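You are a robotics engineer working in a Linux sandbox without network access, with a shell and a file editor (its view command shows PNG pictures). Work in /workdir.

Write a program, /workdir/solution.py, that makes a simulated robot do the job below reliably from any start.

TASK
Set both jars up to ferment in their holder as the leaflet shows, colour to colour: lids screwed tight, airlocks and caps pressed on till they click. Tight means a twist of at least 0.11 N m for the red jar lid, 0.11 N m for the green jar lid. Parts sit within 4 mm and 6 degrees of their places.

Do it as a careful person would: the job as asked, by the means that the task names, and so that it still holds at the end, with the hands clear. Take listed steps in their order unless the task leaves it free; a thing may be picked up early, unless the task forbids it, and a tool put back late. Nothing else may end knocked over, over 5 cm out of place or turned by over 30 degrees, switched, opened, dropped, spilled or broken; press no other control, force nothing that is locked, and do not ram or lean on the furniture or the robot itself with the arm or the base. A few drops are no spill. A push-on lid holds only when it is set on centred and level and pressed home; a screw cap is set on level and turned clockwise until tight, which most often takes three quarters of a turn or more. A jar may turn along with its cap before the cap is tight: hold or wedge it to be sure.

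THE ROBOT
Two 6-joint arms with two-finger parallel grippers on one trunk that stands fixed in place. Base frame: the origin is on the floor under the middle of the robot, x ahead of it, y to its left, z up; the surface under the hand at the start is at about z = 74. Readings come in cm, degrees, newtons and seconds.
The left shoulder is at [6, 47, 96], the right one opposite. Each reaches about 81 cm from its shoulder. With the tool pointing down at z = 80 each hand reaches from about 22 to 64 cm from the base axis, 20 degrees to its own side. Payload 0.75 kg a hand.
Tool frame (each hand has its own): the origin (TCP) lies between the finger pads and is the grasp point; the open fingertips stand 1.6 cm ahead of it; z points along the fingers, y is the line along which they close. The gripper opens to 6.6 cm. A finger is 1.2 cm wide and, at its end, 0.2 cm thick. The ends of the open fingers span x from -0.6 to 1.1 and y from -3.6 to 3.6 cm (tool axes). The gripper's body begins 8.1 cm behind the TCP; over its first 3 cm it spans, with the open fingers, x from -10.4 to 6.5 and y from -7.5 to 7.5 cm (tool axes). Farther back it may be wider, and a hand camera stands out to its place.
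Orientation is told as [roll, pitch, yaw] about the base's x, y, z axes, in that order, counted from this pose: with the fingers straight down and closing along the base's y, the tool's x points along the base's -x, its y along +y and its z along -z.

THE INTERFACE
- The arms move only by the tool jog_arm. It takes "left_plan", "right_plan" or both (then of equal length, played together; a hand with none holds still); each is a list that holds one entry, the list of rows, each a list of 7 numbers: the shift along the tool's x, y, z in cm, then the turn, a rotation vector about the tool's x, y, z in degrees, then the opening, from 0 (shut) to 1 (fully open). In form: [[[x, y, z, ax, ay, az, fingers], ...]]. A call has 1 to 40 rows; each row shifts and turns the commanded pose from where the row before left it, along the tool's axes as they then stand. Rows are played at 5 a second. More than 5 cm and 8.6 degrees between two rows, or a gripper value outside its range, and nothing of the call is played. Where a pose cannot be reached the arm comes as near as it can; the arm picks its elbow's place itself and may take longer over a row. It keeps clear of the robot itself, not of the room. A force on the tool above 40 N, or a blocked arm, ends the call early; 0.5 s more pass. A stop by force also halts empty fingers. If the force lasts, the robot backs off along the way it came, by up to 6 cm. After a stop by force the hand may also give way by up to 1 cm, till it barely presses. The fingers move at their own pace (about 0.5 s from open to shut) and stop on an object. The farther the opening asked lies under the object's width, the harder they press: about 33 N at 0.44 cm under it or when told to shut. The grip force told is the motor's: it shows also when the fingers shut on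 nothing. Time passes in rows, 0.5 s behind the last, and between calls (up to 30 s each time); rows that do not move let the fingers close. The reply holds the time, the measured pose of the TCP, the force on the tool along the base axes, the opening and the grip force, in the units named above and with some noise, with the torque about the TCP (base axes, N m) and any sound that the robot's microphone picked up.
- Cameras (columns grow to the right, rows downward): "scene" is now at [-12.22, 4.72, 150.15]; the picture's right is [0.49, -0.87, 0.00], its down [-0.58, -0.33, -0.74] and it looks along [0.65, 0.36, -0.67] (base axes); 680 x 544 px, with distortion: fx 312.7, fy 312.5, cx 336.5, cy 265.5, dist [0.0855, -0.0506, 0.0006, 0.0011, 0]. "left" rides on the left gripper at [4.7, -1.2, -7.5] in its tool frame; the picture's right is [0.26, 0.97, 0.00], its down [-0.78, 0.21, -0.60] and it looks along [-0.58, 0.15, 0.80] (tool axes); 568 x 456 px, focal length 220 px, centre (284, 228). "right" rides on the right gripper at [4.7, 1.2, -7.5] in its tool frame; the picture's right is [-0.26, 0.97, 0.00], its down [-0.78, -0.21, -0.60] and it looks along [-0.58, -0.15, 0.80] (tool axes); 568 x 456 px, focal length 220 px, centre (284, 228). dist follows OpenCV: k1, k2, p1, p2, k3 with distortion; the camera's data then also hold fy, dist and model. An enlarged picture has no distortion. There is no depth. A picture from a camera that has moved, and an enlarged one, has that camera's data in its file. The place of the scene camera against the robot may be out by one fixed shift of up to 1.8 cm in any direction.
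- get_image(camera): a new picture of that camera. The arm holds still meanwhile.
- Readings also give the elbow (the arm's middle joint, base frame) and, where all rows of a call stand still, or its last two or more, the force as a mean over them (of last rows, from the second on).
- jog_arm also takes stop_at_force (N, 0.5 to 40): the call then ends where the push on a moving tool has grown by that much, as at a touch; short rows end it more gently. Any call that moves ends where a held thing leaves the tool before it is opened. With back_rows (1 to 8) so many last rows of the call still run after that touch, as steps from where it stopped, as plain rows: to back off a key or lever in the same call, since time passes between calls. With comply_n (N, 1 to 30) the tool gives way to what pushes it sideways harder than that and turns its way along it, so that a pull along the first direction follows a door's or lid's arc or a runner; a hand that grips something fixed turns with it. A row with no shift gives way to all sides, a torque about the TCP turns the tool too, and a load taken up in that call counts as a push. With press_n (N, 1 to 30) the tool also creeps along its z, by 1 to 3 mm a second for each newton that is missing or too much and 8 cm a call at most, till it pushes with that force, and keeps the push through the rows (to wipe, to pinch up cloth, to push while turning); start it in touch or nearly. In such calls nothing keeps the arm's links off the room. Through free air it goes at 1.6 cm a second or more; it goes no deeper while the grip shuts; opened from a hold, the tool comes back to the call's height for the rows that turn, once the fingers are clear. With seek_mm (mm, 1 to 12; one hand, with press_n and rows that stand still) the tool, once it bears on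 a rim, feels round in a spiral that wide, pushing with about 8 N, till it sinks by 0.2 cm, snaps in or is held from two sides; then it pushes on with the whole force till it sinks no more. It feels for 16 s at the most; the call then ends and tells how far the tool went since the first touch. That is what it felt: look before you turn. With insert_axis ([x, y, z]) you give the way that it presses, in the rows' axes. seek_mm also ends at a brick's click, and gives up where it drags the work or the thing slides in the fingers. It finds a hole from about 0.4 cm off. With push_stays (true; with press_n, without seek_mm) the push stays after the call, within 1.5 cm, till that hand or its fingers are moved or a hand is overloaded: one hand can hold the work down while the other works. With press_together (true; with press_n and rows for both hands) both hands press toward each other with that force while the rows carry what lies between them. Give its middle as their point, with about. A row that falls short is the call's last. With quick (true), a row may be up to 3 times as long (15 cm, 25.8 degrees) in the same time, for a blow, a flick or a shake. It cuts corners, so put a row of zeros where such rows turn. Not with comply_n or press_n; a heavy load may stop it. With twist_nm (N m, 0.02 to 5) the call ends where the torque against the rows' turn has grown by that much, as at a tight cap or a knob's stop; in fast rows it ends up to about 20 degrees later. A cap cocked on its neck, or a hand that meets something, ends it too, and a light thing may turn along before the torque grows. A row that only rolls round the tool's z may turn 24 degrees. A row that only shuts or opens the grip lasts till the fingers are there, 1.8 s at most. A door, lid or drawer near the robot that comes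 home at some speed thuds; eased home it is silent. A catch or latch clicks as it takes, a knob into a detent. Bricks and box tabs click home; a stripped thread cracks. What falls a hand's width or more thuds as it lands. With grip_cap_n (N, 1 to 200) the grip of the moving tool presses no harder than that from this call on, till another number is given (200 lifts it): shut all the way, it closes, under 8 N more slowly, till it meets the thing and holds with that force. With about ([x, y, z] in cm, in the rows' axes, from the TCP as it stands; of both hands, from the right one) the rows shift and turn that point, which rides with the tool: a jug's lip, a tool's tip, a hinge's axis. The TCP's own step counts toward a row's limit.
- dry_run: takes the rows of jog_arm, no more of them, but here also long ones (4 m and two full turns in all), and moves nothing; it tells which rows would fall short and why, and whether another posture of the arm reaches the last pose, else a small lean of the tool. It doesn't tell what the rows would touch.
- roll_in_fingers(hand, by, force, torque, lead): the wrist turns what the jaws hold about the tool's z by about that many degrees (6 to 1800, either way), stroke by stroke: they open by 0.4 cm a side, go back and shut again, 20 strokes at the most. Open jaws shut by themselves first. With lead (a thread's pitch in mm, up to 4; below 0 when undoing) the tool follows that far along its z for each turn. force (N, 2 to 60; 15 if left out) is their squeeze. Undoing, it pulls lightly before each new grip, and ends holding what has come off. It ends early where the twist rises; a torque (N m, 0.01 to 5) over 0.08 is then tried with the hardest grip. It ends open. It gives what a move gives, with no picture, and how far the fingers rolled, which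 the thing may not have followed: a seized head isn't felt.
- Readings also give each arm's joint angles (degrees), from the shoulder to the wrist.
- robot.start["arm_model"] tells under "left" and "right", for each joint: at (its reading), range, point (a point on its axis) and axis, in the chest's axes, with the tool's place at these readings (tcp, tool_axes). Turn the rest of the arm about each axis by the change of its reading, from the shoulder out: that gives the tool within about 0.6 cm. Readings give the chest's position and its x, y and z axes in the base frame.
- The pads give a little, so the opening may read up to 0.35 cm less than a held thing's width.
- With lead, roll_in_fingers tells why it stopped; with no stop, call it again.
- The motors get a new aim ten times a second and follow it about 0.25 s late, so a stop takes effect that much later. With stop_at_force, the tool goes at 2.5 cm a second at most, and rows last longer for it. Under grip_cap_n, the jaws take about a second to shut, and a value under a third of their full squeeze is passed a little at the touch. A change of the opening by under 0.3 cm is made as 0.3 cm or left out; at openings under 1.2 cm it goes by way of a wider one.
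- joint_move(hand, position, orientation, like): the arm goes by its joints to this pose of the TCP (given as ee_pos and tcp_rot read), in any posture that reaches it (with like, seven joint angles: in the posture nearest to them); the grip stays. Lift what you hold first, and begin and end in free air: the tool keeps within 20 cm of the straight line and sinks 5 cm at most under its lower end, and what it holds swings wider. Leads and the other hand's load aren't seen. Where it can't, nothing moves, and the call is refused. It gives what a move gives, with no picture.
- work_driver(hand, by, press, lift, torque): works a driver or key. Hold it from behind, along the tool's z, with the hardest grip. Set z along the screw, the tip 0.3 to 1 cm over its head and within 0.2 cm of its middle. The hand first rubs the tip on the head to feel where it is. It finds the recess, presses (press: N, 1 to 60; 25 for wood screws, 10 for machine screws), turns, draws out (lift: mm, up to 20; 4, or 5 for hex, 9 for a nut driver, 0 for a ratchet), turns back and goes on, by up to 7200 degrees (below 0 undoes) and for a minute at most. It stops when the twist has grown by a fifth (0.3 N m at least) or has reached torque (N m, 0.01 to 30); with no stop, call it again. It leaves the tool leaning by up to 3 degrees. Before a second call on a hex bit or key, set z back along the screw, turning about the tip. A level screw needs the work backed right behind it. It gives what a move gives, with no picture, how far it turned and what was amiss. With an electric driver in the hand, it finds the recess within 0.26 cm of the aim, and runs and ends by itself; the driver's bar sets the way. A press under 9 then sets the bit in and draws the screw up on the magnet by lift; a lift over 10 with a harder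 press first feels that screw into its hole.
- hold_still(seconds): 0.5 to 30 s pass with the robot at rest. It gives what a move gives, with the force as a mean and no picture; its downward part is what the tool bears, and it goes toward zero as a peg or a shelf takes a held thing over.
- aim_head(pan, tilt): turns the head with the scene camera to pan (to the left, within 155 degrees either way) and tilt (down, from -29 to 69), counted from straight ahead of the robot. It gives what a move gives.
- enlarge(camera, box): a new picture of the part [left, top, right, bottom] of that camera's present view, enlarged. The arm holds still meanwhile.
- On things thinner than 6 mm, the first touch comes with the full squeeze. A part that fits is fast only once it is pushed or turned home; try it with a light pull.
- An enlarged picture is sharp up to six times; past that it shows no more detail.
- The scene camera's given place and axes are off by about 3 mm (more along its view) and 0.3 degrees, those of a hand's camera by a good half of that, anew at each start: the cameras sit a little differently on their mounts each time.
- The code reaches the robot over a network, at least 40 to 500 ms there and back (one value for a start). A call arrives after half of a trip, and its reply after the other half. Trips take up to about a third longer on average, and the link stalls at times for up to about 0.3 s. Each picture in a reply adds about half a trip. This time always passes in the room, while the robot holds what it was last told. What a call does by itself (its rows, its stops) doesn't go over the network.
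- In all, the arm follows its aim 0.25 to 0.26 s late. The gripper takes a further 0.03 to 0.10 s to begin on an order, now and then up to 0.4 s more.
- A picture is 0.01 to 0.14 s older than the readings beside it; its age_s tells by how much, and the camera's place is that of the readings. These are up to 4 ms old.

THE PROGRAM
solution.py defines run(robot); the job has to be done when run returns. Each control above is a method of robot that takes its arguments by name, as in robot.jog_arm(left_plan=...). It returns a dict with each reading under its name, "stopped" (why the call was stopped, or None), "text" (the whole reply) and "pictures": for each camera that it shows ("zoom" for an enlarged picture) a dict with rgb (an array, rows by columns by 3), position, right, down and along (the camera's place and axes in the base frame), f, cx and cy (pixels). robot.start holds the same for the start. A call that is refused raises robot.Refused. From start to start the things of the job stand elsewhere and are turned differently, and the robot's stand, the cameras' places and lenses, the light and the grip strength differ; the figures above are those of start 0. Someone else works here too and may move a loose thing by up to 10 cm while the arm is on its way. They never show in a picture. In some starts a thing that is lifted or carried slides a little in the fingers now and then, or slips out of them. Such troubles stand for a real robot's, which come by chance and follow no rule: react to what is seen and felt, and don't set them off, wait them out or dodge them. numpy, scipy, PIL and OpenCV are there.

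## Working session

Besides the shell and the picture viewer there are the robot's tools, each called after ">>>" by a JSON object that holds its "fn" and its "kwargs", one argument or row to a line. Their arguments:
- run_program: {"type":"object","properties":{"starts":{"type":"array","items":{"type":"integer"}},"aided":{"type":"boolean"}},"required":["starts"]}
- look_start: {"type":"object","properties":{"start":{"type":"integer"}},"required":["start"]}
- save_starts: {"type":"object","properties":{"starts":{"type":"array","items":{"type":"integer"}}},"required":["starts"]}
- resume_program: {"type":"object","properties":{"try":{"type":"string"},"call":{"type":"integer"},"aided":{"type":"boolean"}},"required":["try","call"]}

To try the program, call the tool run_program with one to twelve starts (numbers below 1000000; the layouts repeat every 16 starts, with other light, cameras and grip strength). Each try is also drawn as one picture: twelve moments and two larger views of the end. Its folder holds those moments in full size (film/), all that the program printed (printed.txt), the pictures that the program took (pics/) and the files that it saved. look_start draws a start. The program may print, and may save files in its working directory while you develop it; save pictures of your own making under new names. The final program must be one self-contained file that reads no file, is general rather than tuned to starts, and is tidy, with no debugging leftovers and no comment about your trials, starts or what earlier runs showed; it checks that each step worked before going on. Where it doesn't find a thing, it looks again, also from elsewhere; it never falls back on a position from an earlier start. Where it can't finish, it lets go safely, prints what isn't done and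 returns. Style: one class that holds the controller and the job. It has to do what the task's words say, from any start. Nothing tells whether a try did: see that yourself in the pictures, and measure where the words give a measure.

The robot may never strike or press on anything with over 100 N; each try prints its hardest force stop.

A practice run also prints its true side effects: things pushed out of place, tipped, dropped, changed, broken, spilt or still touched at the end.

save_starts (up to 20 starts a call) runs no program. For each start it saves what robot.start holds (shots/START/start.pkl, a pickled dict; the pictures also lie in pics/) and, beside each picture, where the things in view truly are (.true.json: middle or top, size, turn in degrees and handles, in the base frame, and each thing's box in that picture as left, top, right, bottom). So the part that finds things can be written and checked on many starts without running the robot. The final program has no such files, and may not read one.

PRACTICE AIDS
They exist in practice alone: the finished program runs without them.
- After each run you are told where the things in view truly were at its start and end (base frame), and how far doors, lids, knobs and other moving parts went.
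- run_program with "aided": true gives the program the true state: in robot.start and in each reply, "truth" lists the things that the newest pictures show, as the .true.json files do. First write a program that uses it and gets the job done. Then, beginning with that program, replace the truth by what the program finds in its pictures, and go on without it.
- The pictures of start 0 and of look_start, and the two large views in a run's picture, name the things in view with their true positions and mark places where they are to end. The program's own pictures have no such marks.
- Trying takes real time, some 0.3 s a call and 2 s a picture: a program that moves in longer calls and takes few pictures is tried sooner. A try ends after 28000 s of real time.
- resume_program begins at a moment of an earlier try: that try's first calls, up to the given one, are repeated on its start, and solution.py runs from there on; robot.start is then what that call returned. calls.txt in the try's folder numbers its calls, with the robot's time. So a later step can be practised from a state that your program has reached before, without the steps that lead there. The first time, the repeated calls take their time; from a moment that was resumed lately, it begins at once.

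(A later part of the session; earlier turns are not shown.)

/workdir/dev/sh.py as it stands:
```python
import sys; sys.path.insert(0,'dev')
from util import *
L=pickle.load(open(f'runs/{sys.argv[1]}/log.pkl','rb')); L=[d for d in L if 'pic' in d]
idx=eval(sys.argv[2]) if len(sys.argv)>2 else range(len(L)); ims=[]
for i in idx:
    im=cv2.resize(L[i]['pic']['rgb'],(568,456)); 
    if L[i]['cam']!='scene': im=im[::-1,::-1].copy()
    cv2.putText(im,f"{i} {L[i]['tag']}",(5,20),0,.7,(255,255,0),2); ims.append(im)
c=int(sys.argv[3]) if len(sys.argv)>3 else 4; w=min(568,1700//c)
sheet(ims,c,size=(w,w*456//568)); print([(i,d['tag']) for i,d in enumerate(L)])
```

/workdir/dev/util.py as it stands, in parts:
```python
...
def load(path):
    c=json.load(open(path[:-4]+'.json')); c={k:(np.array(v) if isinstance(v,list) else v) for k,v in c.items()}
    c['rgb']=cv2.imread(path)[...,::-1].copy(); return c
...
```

```bash
cd /workdir && cat dev/e9.py; cat runs/018_start0/printed.txt | cut -c1-260; cat runs/017_start0/printed.txt | cut -c1-260; python -c "
import pickle
s=pickle.load(open('shots/0/start.pkl','rb'))
print(s.keys()); print(s['text'][:1500])
for k,p in s['pictures'].items(): print(k,{a:(b if a!='rgb' else b.shape) for a,b in p.items()})
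"; cat dev/cal5.py
```

```text
def run(robot):
    b=X(robot); h='left'; b.sync(h); b.sync('right'); b.jump('right',[25,-50,106],toolR(-8,0)); b.pic('scene'); t=25
    for name,p,op,da in (('green airlock cap',[30.4,5.5,75.85],.9,-40),('airlock float',[38.7,13.2,77.9],.6,45),('red jar lid',[51.3,11.2,75.9],1,0)):
        p=np.array(p); R=toolR(azim(h,p)+da,t); b.pick(h,p,R,op=op,up=24)
        b.jump(h,[42,8,104],toolR(-70,100)); 
        Rr=toolR(90,35); c=handcam('right',np.zeros(3),Rr); 
        for d in ([0,-11,3.5],):
            b.jump('right',np.array([42,8,104.])+d-c['position']+[0,-5,0],Rr)
            r=b.pic('right',name); cam=b.log[-1]['pic']; b.pic('right',name,zbox(cam,b.tr(name,b.pose(h)[0])['centre'],11))
        b.jump('right',[25,-50,106],toolR(-8,0))
        b.jump(h,[*p[:2],100],R); b.line(h,p+[0,0,1]); b.line(h,p+[0,0,.1]); b.grip(h,op); b.by(h,[0,0,22])
    b.save()
shut t 21.3 [30.58  5.44 75.92] F [0.24, 1.27, 6.1] T [-0.09, -0.17, 0.11] op 3.86 32.7 [] []
shut t 78.4 [38.81 13.   77.99] F [-1.11, 1.63, 1.93] T [0.06, 0.03, 0.07] op 1.82 32.4 [] []
shut t 144.6 [51.53 11.27 75.94] F [-3.3, 2.42, 1.53] T [-0.04, 0.03, 0.03] op 5.64 32.6 [] []
shut t 421.0 [38.92 12.78 77.96] F [-1.56, 2.51, 1.49] T [0.13, -0.04, 0.07] op 1.85 18.4 [] []
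up t 425.2 [ 38.73  13.18 102.03] F [-0.4, -0.4, -3.5] T [-0.08, -0.1, -0.04] op 1.85 17.9 [([38.5, 13.4, 99.6], 77.0, 0), ([49.9, 27.0, 89.8], 115.0, 0)] []
 servo [ 0.3 -0.4  0. ]
 servo [ 0.  -0.1  0. ]
 servo [0.  0.2 0. ]
open t 450.4 [50.26 26.65 95.52] F [0.43, -0.16, 1.81] T [0.03, 0.14, -0.03] op 2.95 0.0 [([49.9, 26.9, 90.8], 53.0, 0), ([49.9, 27.0, 89.8], 115.0, 0)] []
up t 452.5 [ 50.24  26.61 102.55] F [0.2, -1.0, -2.9] T [-0.01, -0.12, 0.03] op 2.95 0.1 [([49.9, 26.9, 90.8], 53.0, 0), ([49.9, 27.0, 89.8], 115.0, 0)] []
up t 455.6 [49.87 27.   99.9 ] F [-5.9, 3.7, -2.6] T [-0.09, -0.07, 0.03] op 2.95 0.1 [([49.9, 26.9, 90.8], 53.0, 0), ([49.9, 27.0, 89.8], 115.0, 0)] []
shut t 469.5 [30.64  5.4  75.91] F [1.2, 1.06, 6.39] T [0.18, 0.12, -0.05] op 3.86 32.9 [] []
up t 473.7 [30.35  5.61 99.72] F [-0.5, 0.4, -3.4] T [-0.11, -0.05, 0.06] op 3.86 33.2 [([30.4, 5.6, 98.4], 119.0, 0), ([49.9, 27.0, 89.8], 115.0, 0)] []
 servo [-0.2 -0.2  0. ]
 servo [-0.2  0.2  0. ]
 servo [0.1 0.  0. ]
F 3 t 500.3 [49.77 26.87 95.15] F [0.81, -0.05, 11.24] T [0.13, -0.11, 0.04] op 3.86 33.1 [([50.0, 26.9, 93.9], -165.0, 1), ([50.1, 27.0, 89.9], 115.0, 1)] []
F 6 t 501.9 [49.56 26.98 95.14] F [0.16, -0.43, 11.47] T [0.12, -0.38, -0.01] op 3.86 33.3 [([49.8, 27.0, 93.9], -166.0, 2), ([49.9, 27.0, 89.9], 115.0, 0)] []
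F 9 t 503.5 [49.51 27.06 95.11] F [1.36, -0.33, 13.59] T [0.13, -0.19, -0.04] op 3.86 33.6 [([49.7, 27.1, 93.9], -166.0, 2), ([49.9, 27.1, 89.9], 115.0, 1)] []
F 12 t 505.1 [49.3  27.1  94.73] F [2.32, -0.95, 13.85] T [0.05, -0.29, -0.04] op 3.86 33.1 [([49.5, 27.1, 93.6], -163.0, 17), ([49.8, 27.1, 89.9], 115.0, 1)] []
F 15 t 506.7 [49.33 27.14 94.62] F [5.59, -2.1, 22.52] T [0.22, -0.03, 0.04] op 3.86 32.8 [([49.5, 27.2, 93.5], -162.0, 20), ([49.9, 27.0, 89.8], 115.0, 0)] []
F 18 t 508.2 [49.25 27.16 94.57] F [3.64, -2.0, 22.78] T [0.14, -0.29, 0.02] op 3.86 32.3 [([49.5, 27.2, 93.5], -162.0, 20), ([49.9, 27.0, 89.8], 114.0, 0)] []
F 21 t 509.8 [49.04 27.29 94.25] F [5.08, -1.82, 24.73] T [0.08, -0.24, 0.06] op 3.82 31.1 [([49.3, 27.3, 93.5], -160.0, 22), ([49.8, 27.1, 89.9], 114.0, 1)] []
F 24 t 511.4 [48.93 27.29 94.07] F [5.41, -3.04, 29.24] T [0.25, -0.12, -0.03] op 3.84 33.1 [([49.1, 27.3, 93.5], -159.0, 23), ([49.7, 27.1, 89.9], 114.0, 1)] []
open t 516.0 [49.48 27.03 93.93] F [-0.82, 0.08, -0.19] T [-0.03, -0.02, 0.04] op 5.9 0.1 [([49.4, 27.1, 93.5], -159.0, 22), ([49.9, 27.0, 89.8], 114.0, 0)] []
back t 517.9 [49.74 26.74 99.35] F [0.7, 0.2, -2.9] T [-0.06, -0.09, 0.02] op 5.9 0.0 [([49.4, 27.1, 93.5], -159.0, 22), ([49.9, 27.0, 89.8], 114.0, 0)] []
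dict_keys(['stopped', 'text', 'time_s', 'left_ee_pos', 'left_tcp_rot', 'left_ft_force', 'left_torque', 'left_opening', 'left_finger_force', 'left_joint angles', 'left_elbow', 'right_ee_pos', 'right_tcp_rot', 'right_ft_force', 'right_torque', 'right_opening', 'right_finger_force', 'right_joint angles', 'right_elbow', 'chest position', 'chest axes', 'head pan, tilt', 'pictures', 'arm_model'])
time_s: 0.0
left_ee_pos: [36.69, 44.39, 104.72]
left_tcp_rot: [0.1, 0.6, 0.0]
left_ft_force: [0.0, 0.1, 0.3]
left_torque: [0.02, -0.02, 0.0]
left_opening: 6.6
left_finger_force: 0.0
left_joint angles: [4.9, -9.3, 0.0, 102.9, 0.0, 87.0, 4.8]
left_elbow: [7.03, 46.91, 126.6]
right_ee_pos: [35.29, -2.08, 95.74]
right_tcp_rot: [-0.8, 0.5, 0.0]
right_ft_force: [-0.2, -0.4, 0.0]
right_torque: [0.01, 0.01, -0.01]
right_opening: 6.6
right_finger_force: 0.1
right_joint angles: [56.9, 40.4, 0.0, 48.2, 0.0, 92.3, 56.8]
right_elbow: [19.09, -26.9, 115.0]
chest position: [0.02, -0.01, 96.01]
chest axes: [[1.0, 0.0, 0.0], [0.0, 1.0, 0.0], [0.0, 0.0, 1.0]]
head pan, tilt: [29.2, 41.9]
scene {'position': array([-12.22,   4.72, 150.15]), 'right': array([ 0.4872, -0.8733,  0.    ]), 'down': array([-0.5834, -0.3255, -0.7441]), 'along': array([ 0.6498,  0.3626, -0.6681]), 'f': 312.7, 'cx': 336.5, 'cy': 265.5, 'fy': 312.5, 'dist': array([ 0.0855, -0.0506,  0.0006,  0.0011,  0.    ]), 'model': 'radial', 'age_s': 0.087, 'rgb': (544, 680, 3)}
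right {'position': array([ 30.75,  -0.68, 103.24]), 'right': array([ 0.2547,  0.9669, -0.0165]), 'down': array([ 0.781 , -0.1955,  0.5931]), 'along': array([ 0.5702, -0.164 , -0.8049]), 'f': 220.2, 'cx': 284.0, 'cy': 228.0, 'age_s': 0.085, 'rgb': (456, 568, 3)}
left {'position': array([ 31.92,  43.17, 112.15]), 'right': array([-0.2565,  0.9666,  0.0022]), 'down': array([0.7815, 0.2061, 0.589 ]), 'along': array([ 0.5688,  0.1528, -0.8081]), 'f': 220.2, 'cx': 284.0, 'cy': 228.0, 'age_s': 0.087, 'rgb': (456, 568, 3)}
import sys; sys.path.insert(0,'dev')
from cal4 import *
from scipy.optimize import least_squares
def model(th,r,h,tau):
    p,R,J,el=fk(r['q']+th[:6]+np.r_[0,th[18:23]*tau[1:]],h); B=rv(th[15:18]); p=B@(p-SH[h])+SH[h]+th[12:15]; R=B@R
    c=p+R@(CAM[h]+th[6:9]); R=R@rv(th[9:12]); p=c-R@CAM[h]
    return np.r_[r['p']+r['t']-p,vr(r['Re']@r['R']@R.T)],J
for key,res in out.items():
    h=key[1]; res=[r for r in res if r['good']>.45]; D=[design(r,h) for r in res]
    Wh=[np.linalg.cholesky(np.linalg.inv(np.linalg.inv(r['H'])+np.diag([.03]*3+[.05]*3)**2+(d[0]*np.array([.1,.05,.05,.2,.2,.2])**2)@d[0].T)).T for r,d in zip(res,D)]
    for name,bt,br,fl in(('off',1e-4,1e-4,1e-4),('base t',1,1e-4,1e-4),('base tr',1,1,1e-4),('all',1,1,.3)):
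        pr=np.r_[[3]*6,[.17]*3,[.2]*3,[bt]*3,[br]*3,[fl]*5]
        o=least_squares(lambda z:np.r_[np.concatenate([w@model(z*pr,r,h,d[2])[0] for w,r,d in zip(Wh,res,D)]),z],np.zeros(23),loss='soft_l1',f_scale=2,max_nfev=12); th=o.x*pr
        E=np.array([model(th,r,h,d[2])[0] for r,d in zip(res,D)]); dq=np.array([np.linalg.solve(d[0],e) for d,e in zip(D,E)])
        print(key,name,'cost %.0f'%o.cost,'off',th[:6].round(1),'base',th[12:18].round(1),'flex',th[18:21],'| mm %.2f deg %.2f'%(10*np.median(np.linalg.norm(E[:,:3],axis=1)),np.median(np.linalg.norm(E[:,3:],axis=1))),'dq',1.48*np.median(abs(dq),0))
```

View /workdir/start0/pics/000_scene.png

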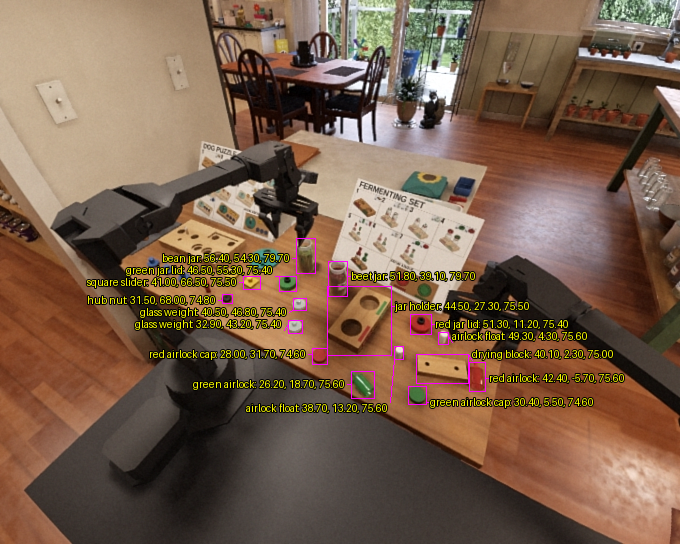

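```bash
cd /workdir && python dev/sh.py 017_start0 && cp pics/a.png pics/b.png && python dev/sh.py 010_start0 'range(1,13)' 4
```

```text
[(0, ''), (1, 'held'), (2, 'over'), (3, 'over'), (4, 'in'), (5, 'after'), (6, 'above'), (7, 'held'), (8, 'over'), (9, 'over'), (10, 'touch'), (11, 'pressed'), (12, 'after')]
[(0, 'scene'), (1, 'hover'), (2, 'around'), (3, 'held'), (4, 'over'), (5, 'over'), (6, 'over'), (7, 'in'), (8, 'after'), (9, 'hover'), (10, 'around'), (11, 'held'), (12, 'over'), (13, 'over'), (14, 'in'), (15, 'after'), (16, 'hover'), (17, 'around'), (18, 'held'), (19, 'over'), (20, 'over'), (21, 'in')]
```

View /workdir/pics/b.png

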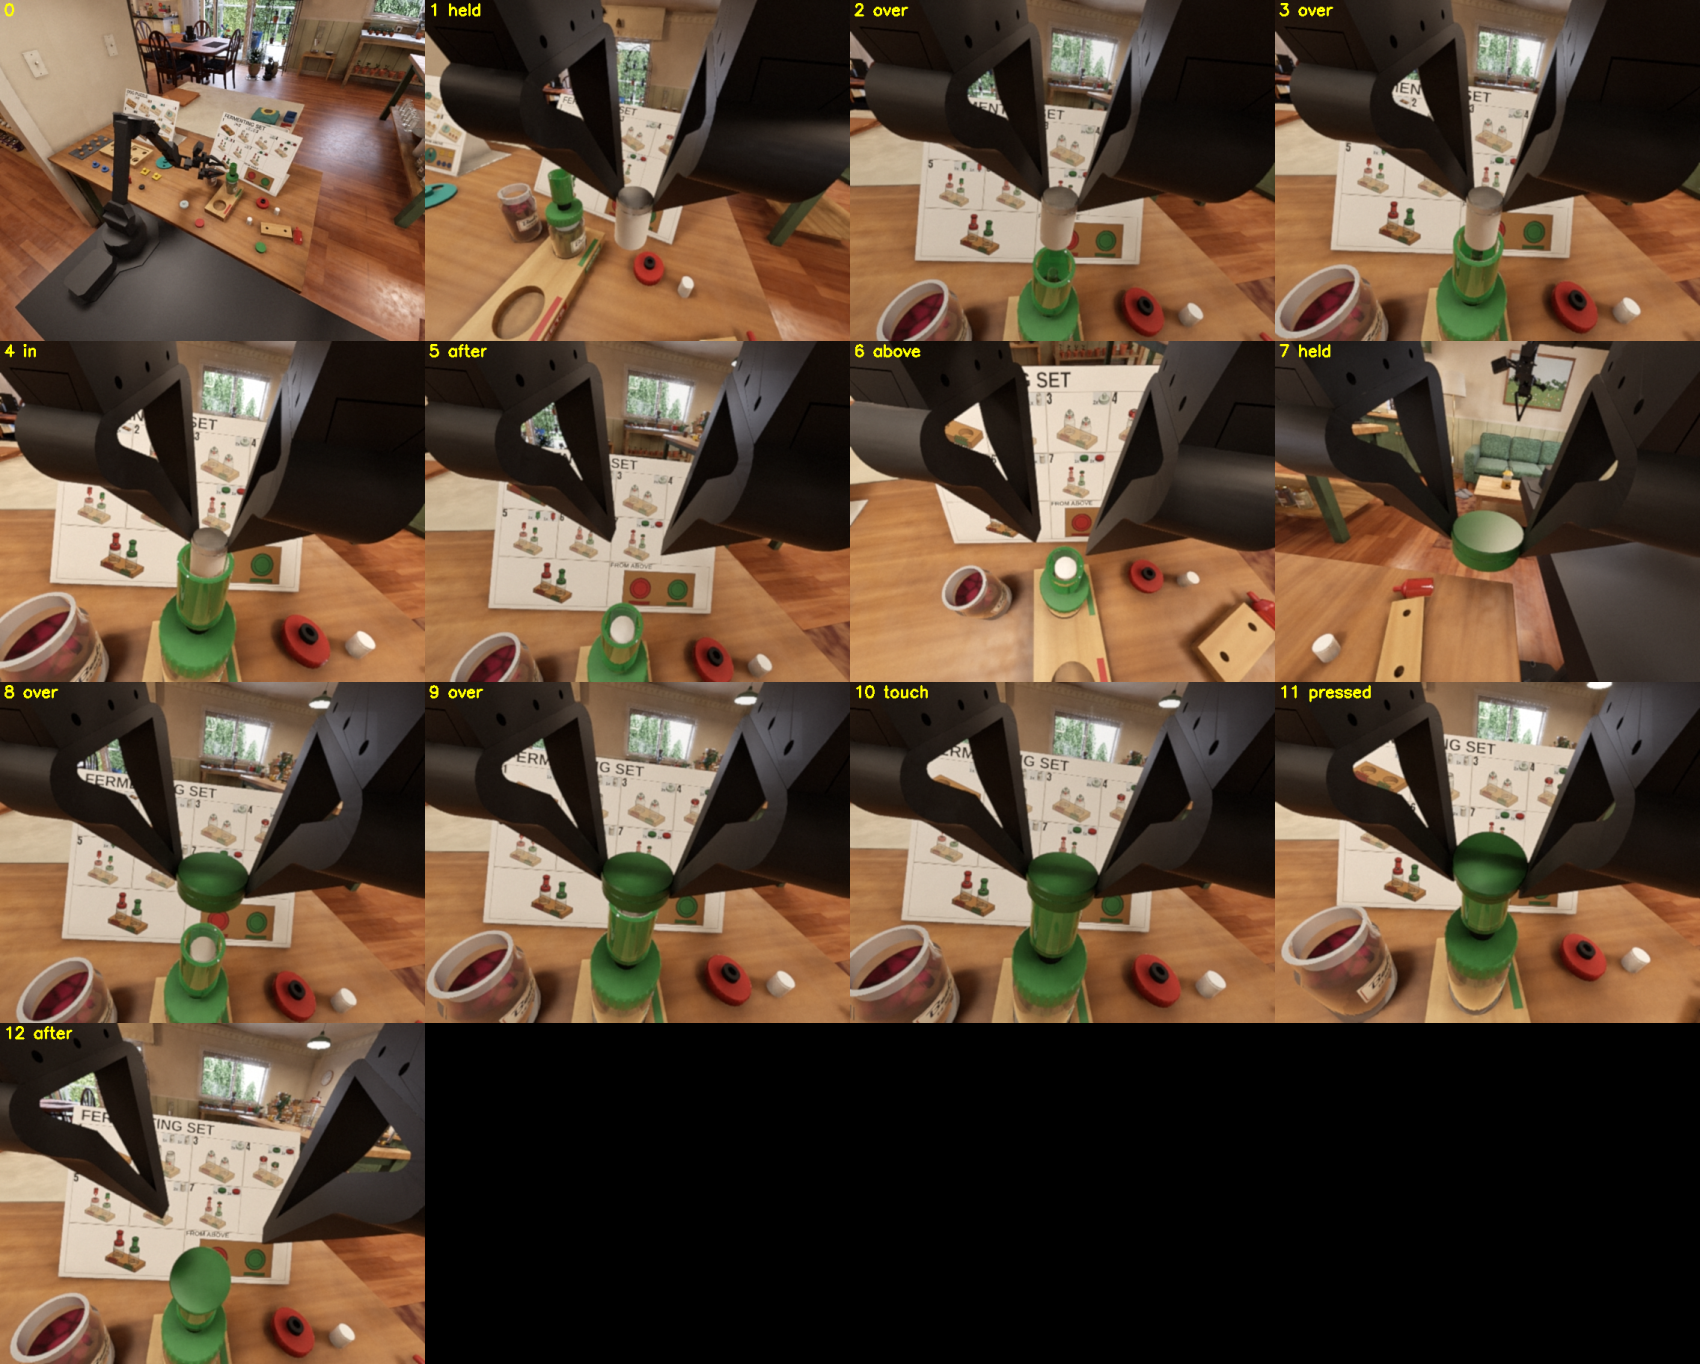

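View /workdir/pics/a.png

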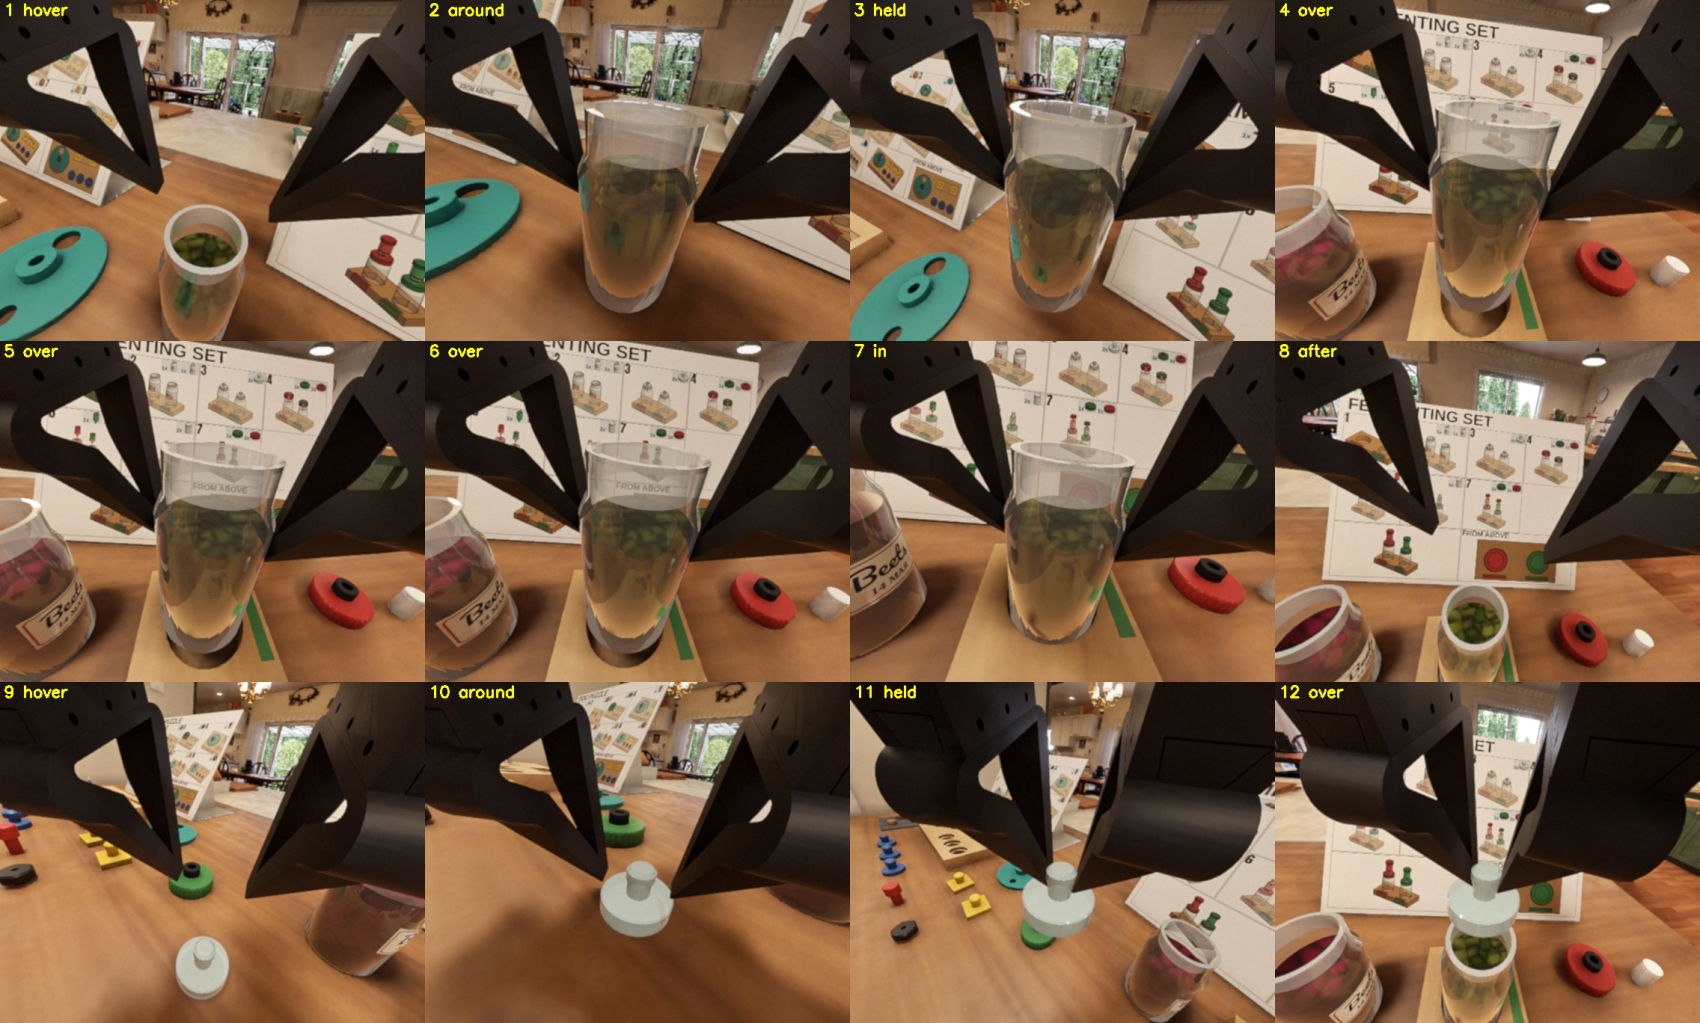

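```bash
cd /workdir && df -h . | tail -1; ls runs/018_start0 runs/018_start0/pics | head -30; head -8 runs/018_start0/calls.txt | cut -c1-200; python -c "
import pickle,numpy as np,cv2,glob
np.set_printoptions(precision=3,suppress=True,linewidth=200)
L=pickle.load(open('runs/018_start0/log.pkl','rb'))
for d in L[1:3]: print({a:(b if a!='rgb' else b.shape) for a,b in d['pic'].items()})
f=sorted(glob.glob('runs/018_start0/pics/*.png')); print(f)
for x in f:
    im=cv2.imread(x)[...,::-1]
    print([i for i,d in enumerate(L) if d['pic']['rgb'].shape==im.shape and (d['pic']['rgb']==im).all()],end=' ')
for i in range(16):
    s=pickle.load(open(f'shots/{i}/start.pkl','rb')); p=s['pictures']
    print(i,[(k,p[k]['f'],p[k]['rgb'].shape[:2],'dist' in p[k]) for k in p],s['left_ee_pos'],s['right_ee_pos'],s['head pan, tilt'],p['scene']['position'])
print(L[1]['truth'][:3])
"
```

```text
/dev/vda        252G  2.3G   79G   3% /
runs/018_start0:
calls.txt
film
film.png
log.pkl
pics
printed.txt
solution.py

runs/018_start0/pics:
000_left.json
000_left.png
000_right.json
000_right.png
000_scene.json
000_scene.png
005_scene.json
005_scene.png
018_right.json
018_right.png
020_zoom.json
020_zoom.png
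046_right.json
046_right.png
047_zoom.json
047_zoom.png
071_right.json
071_right.png
072_zoom.json
072_zoom.png
1 1.0 s joint_move
2 2.2 s joint_move
3 7.2 s jog_arm
4 7.7 s get_image
5 11.9 s jog_arm
6 15.3 s jog_arm
7 17.1 s jog_arm
8 18.3 s jog_arm
{'position': array([ 42.07,  -8.2 , 107.29]), 'right': array([-0.967,  0.207,  0.146]), 'down': array([0.205, 0.299, 0.932]), 'along': array([ 0.149,  0.931, -0.332]), 'f': 220.2, 'cx': 284.0, 'cy': 228.0, 'age_s': 0.093, 'rgb': (456, 568, 3)}
{'position': array([ 42.08,  -8.19, 107.3 ]), 'right': array([-0.967,  0.207,  0.146]), 'down': array([0.204, 0.298, 0.932]), 'along': array([ 0.15 ,  0.932, -0.331]), 'f': 631.6, 'cx': 185.1, 'cy': 177.8, 'age_s': 0.096, 'rgb': (456, 568, 3)}
['runs/018_start0/pics/000_left.png', 'runs/018_start0/pics/000_right.png', 'runs/018_start0/pics/000_scene.png', 'runs/018_start0/pics/005_scene.png', 'runs/018_start0/pics/018_right.png', 'runs/018_start0/pics/020_zoom.png', 'runs/018_start0/pics/046_right.png', 'runs/018_start0/pics/047_zoom.png', 'runs/018_start0/pics/071_right.png', 'runs/018_start0/pics/072_zoom.png']
[] [] [] [0] [1] [2] [3] [4] [5] [6] 0 [('scene', 312.7, (544, 680), True), ('right', 220.2, (456, 568), False), ('left', 220.2, (456, 568), False)] [36.69, 44.39, 104.72] [35.29, -2.08, 95.74] [29.2, 41.9] [-12.22   4.72 150.15]
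1 [('scene', 356.1, (544, 680), True), ('right', 220.2, (456, 568), False), ('left', 220.2, (456, 568), False)] [31.82, 15.59, 106.2] [32.65, -13.64, 102.85] [12.7, 53.2] [-12.44   1.87 148.34]
2 [('scene', 325.8, (544, 680), True), ('right', 220.2, (456, 568), False), ('left', 220.2, (456, 568), False)] [38.15, 17.09, 99.17] [37.38, -18.74, 98.69] [16.6, 45.6] [-11.76   2.67 149.53]
3 [('scene', 311.9, (544, 680), True), ('right', 220.2, (456, 568), False), ('left', 220.2, (456, 568), False)] [27.13, 10.19, 106.43] [31.44, -16.36, 104.76] [20.1, 45.5] [-11.92   3.22 149.55]
4 [('scene', 311.4, (544, 680), True), ('right', 220.2, (456, 568), False), ('left', 220.2, (456, 568), False)] [32.62, 13.74, 103.77] [37.63, -18.17, 99.8] [9.2, 57.6] [-12.9    1.26 147.72]
5 [('scene', 346.6, (544, 680), True), ('right', 220.2, (456, 568), False), ('left', 220.2, (456, 568), False)] [43.41, 27.68, 99.47] [33.91, -10.05, 98.89] [20.0, 58.5] [-13.4    2.65 147.59]
6 [('scene', 347.0, (544, 680), True), ('right', 220.2, (456, 568), False), ('left', 220.2, (456, 568), False)] [43.22, 27.72, 98.22] [32.61, -13.8, 102.24] [13.1, 53.9] [-12.54   1.9  148.24]
7 [('scene', 310.5, (544, 680), True), ('right', 220.2, (456, 568), False), ('left', 220.2, (456, 568), False)] [37.18, 19.18, 98.22] [27.63, -8.77, 108.18] [28.2, 44.2] [-12.33   4.47 149.77]
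8 [('scene', 357.5, (544, 680), True), ('right', 220.2, (456, 568), False), ('left', 220.2, (456, 568), False)] [28.16, 7.11, 108.83] [35.24, -22.47, 100.04] [10.6, 53.1] [-12.36   1.56 148.35]
9 [('scene', 314.0, (544, 680), True), ('right', 220.2, (456, 568), False), ('left', 220.2, (456, 568), False)] [28.08, 7.37, 107.56] [33.68, -24.86, 108.45] [17.6, 56.2] [-12.99   2.44 147.92]
10 [('scene', 326.4, (544, 680), True), ('right', 220.2, (456, 568), False), ('left', 220.2, (456, 568), False)] [34.1, 9.54, 99.02] [37.49, -18.57, 101.25] [5.6, 50.4] [-11.93   0.86 148.77]
11 [('scene', 310.6, (544, 680), True), ('right', 220.2, (456, 568), False), ('left', 220.2, (456, 568), False)] [36.65, 20.26, 102.19] [38.93, -15.22, 97.94] [13.5, 50.6] [-12.15   2.05 148.75]
12 [('scene', 340.6, (544, 680), True), ('right', 220.2, (456, 568), False), ('left', 220.2, (456, 568), False)] [33.88, 10.25, 98.9] [36.27, -20.83, 103.27] [18.9, 55.2] [-12.93   2.66 148.06]
13 [('scene', 339.3, (544, 680), True), ('right', 220.2, (456, 568), False), ('left', 220.2, (456, 568), False)] [33.5, 11.43, 103.9] [33.15, -12.43, 102.82] [5.6, 52.2] [-12.15   0.84 148.49]
14 [('scene', 313.0, (544, 680), True), ('right', 220.2, (456, 568), False), ('left', 220.2, (456, 568), False)] [36.56, 20.31, 98.56] [32.57, -13.79, 100.48] [22.0, 52.6] [-12.78   3.19 148.44]
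15 [('scene', 346.9, (544, 680), True), ('right', 220.2, (456, 568), False), ('left', 220.2, (456, 568), False)] [37.73, 18.09, 98.42] [37.32, -18.97, 101.43] [13.2, 49.4] [-12.01   2.03 148.92]
[{'name': 'jar holder', 'centre': [44.5, 27.3, 75.5], 'size': [21.0, 10.0, 3.0], 'yaw': -4.0, 'tilt': 0, 'foot_top_z': [74.0, 77.0]}, {'name': 'beet jar', 'centre': [51.8, 39.1, 79.7], 'size': [5.9, 5.9, 11.5], 'yaw': -13.0, 'tilt': 0, 'foot_top_z': [74.0, 85.5]}, {'name': 'glass weight', 'centre': [32.9, 43.2, 75.4], 'size': [4.1, 4.1, 2.9], 'yaw': 143.0, 'tilt': 0, 'foot_top_z': [74.0, 76.9]}]
```

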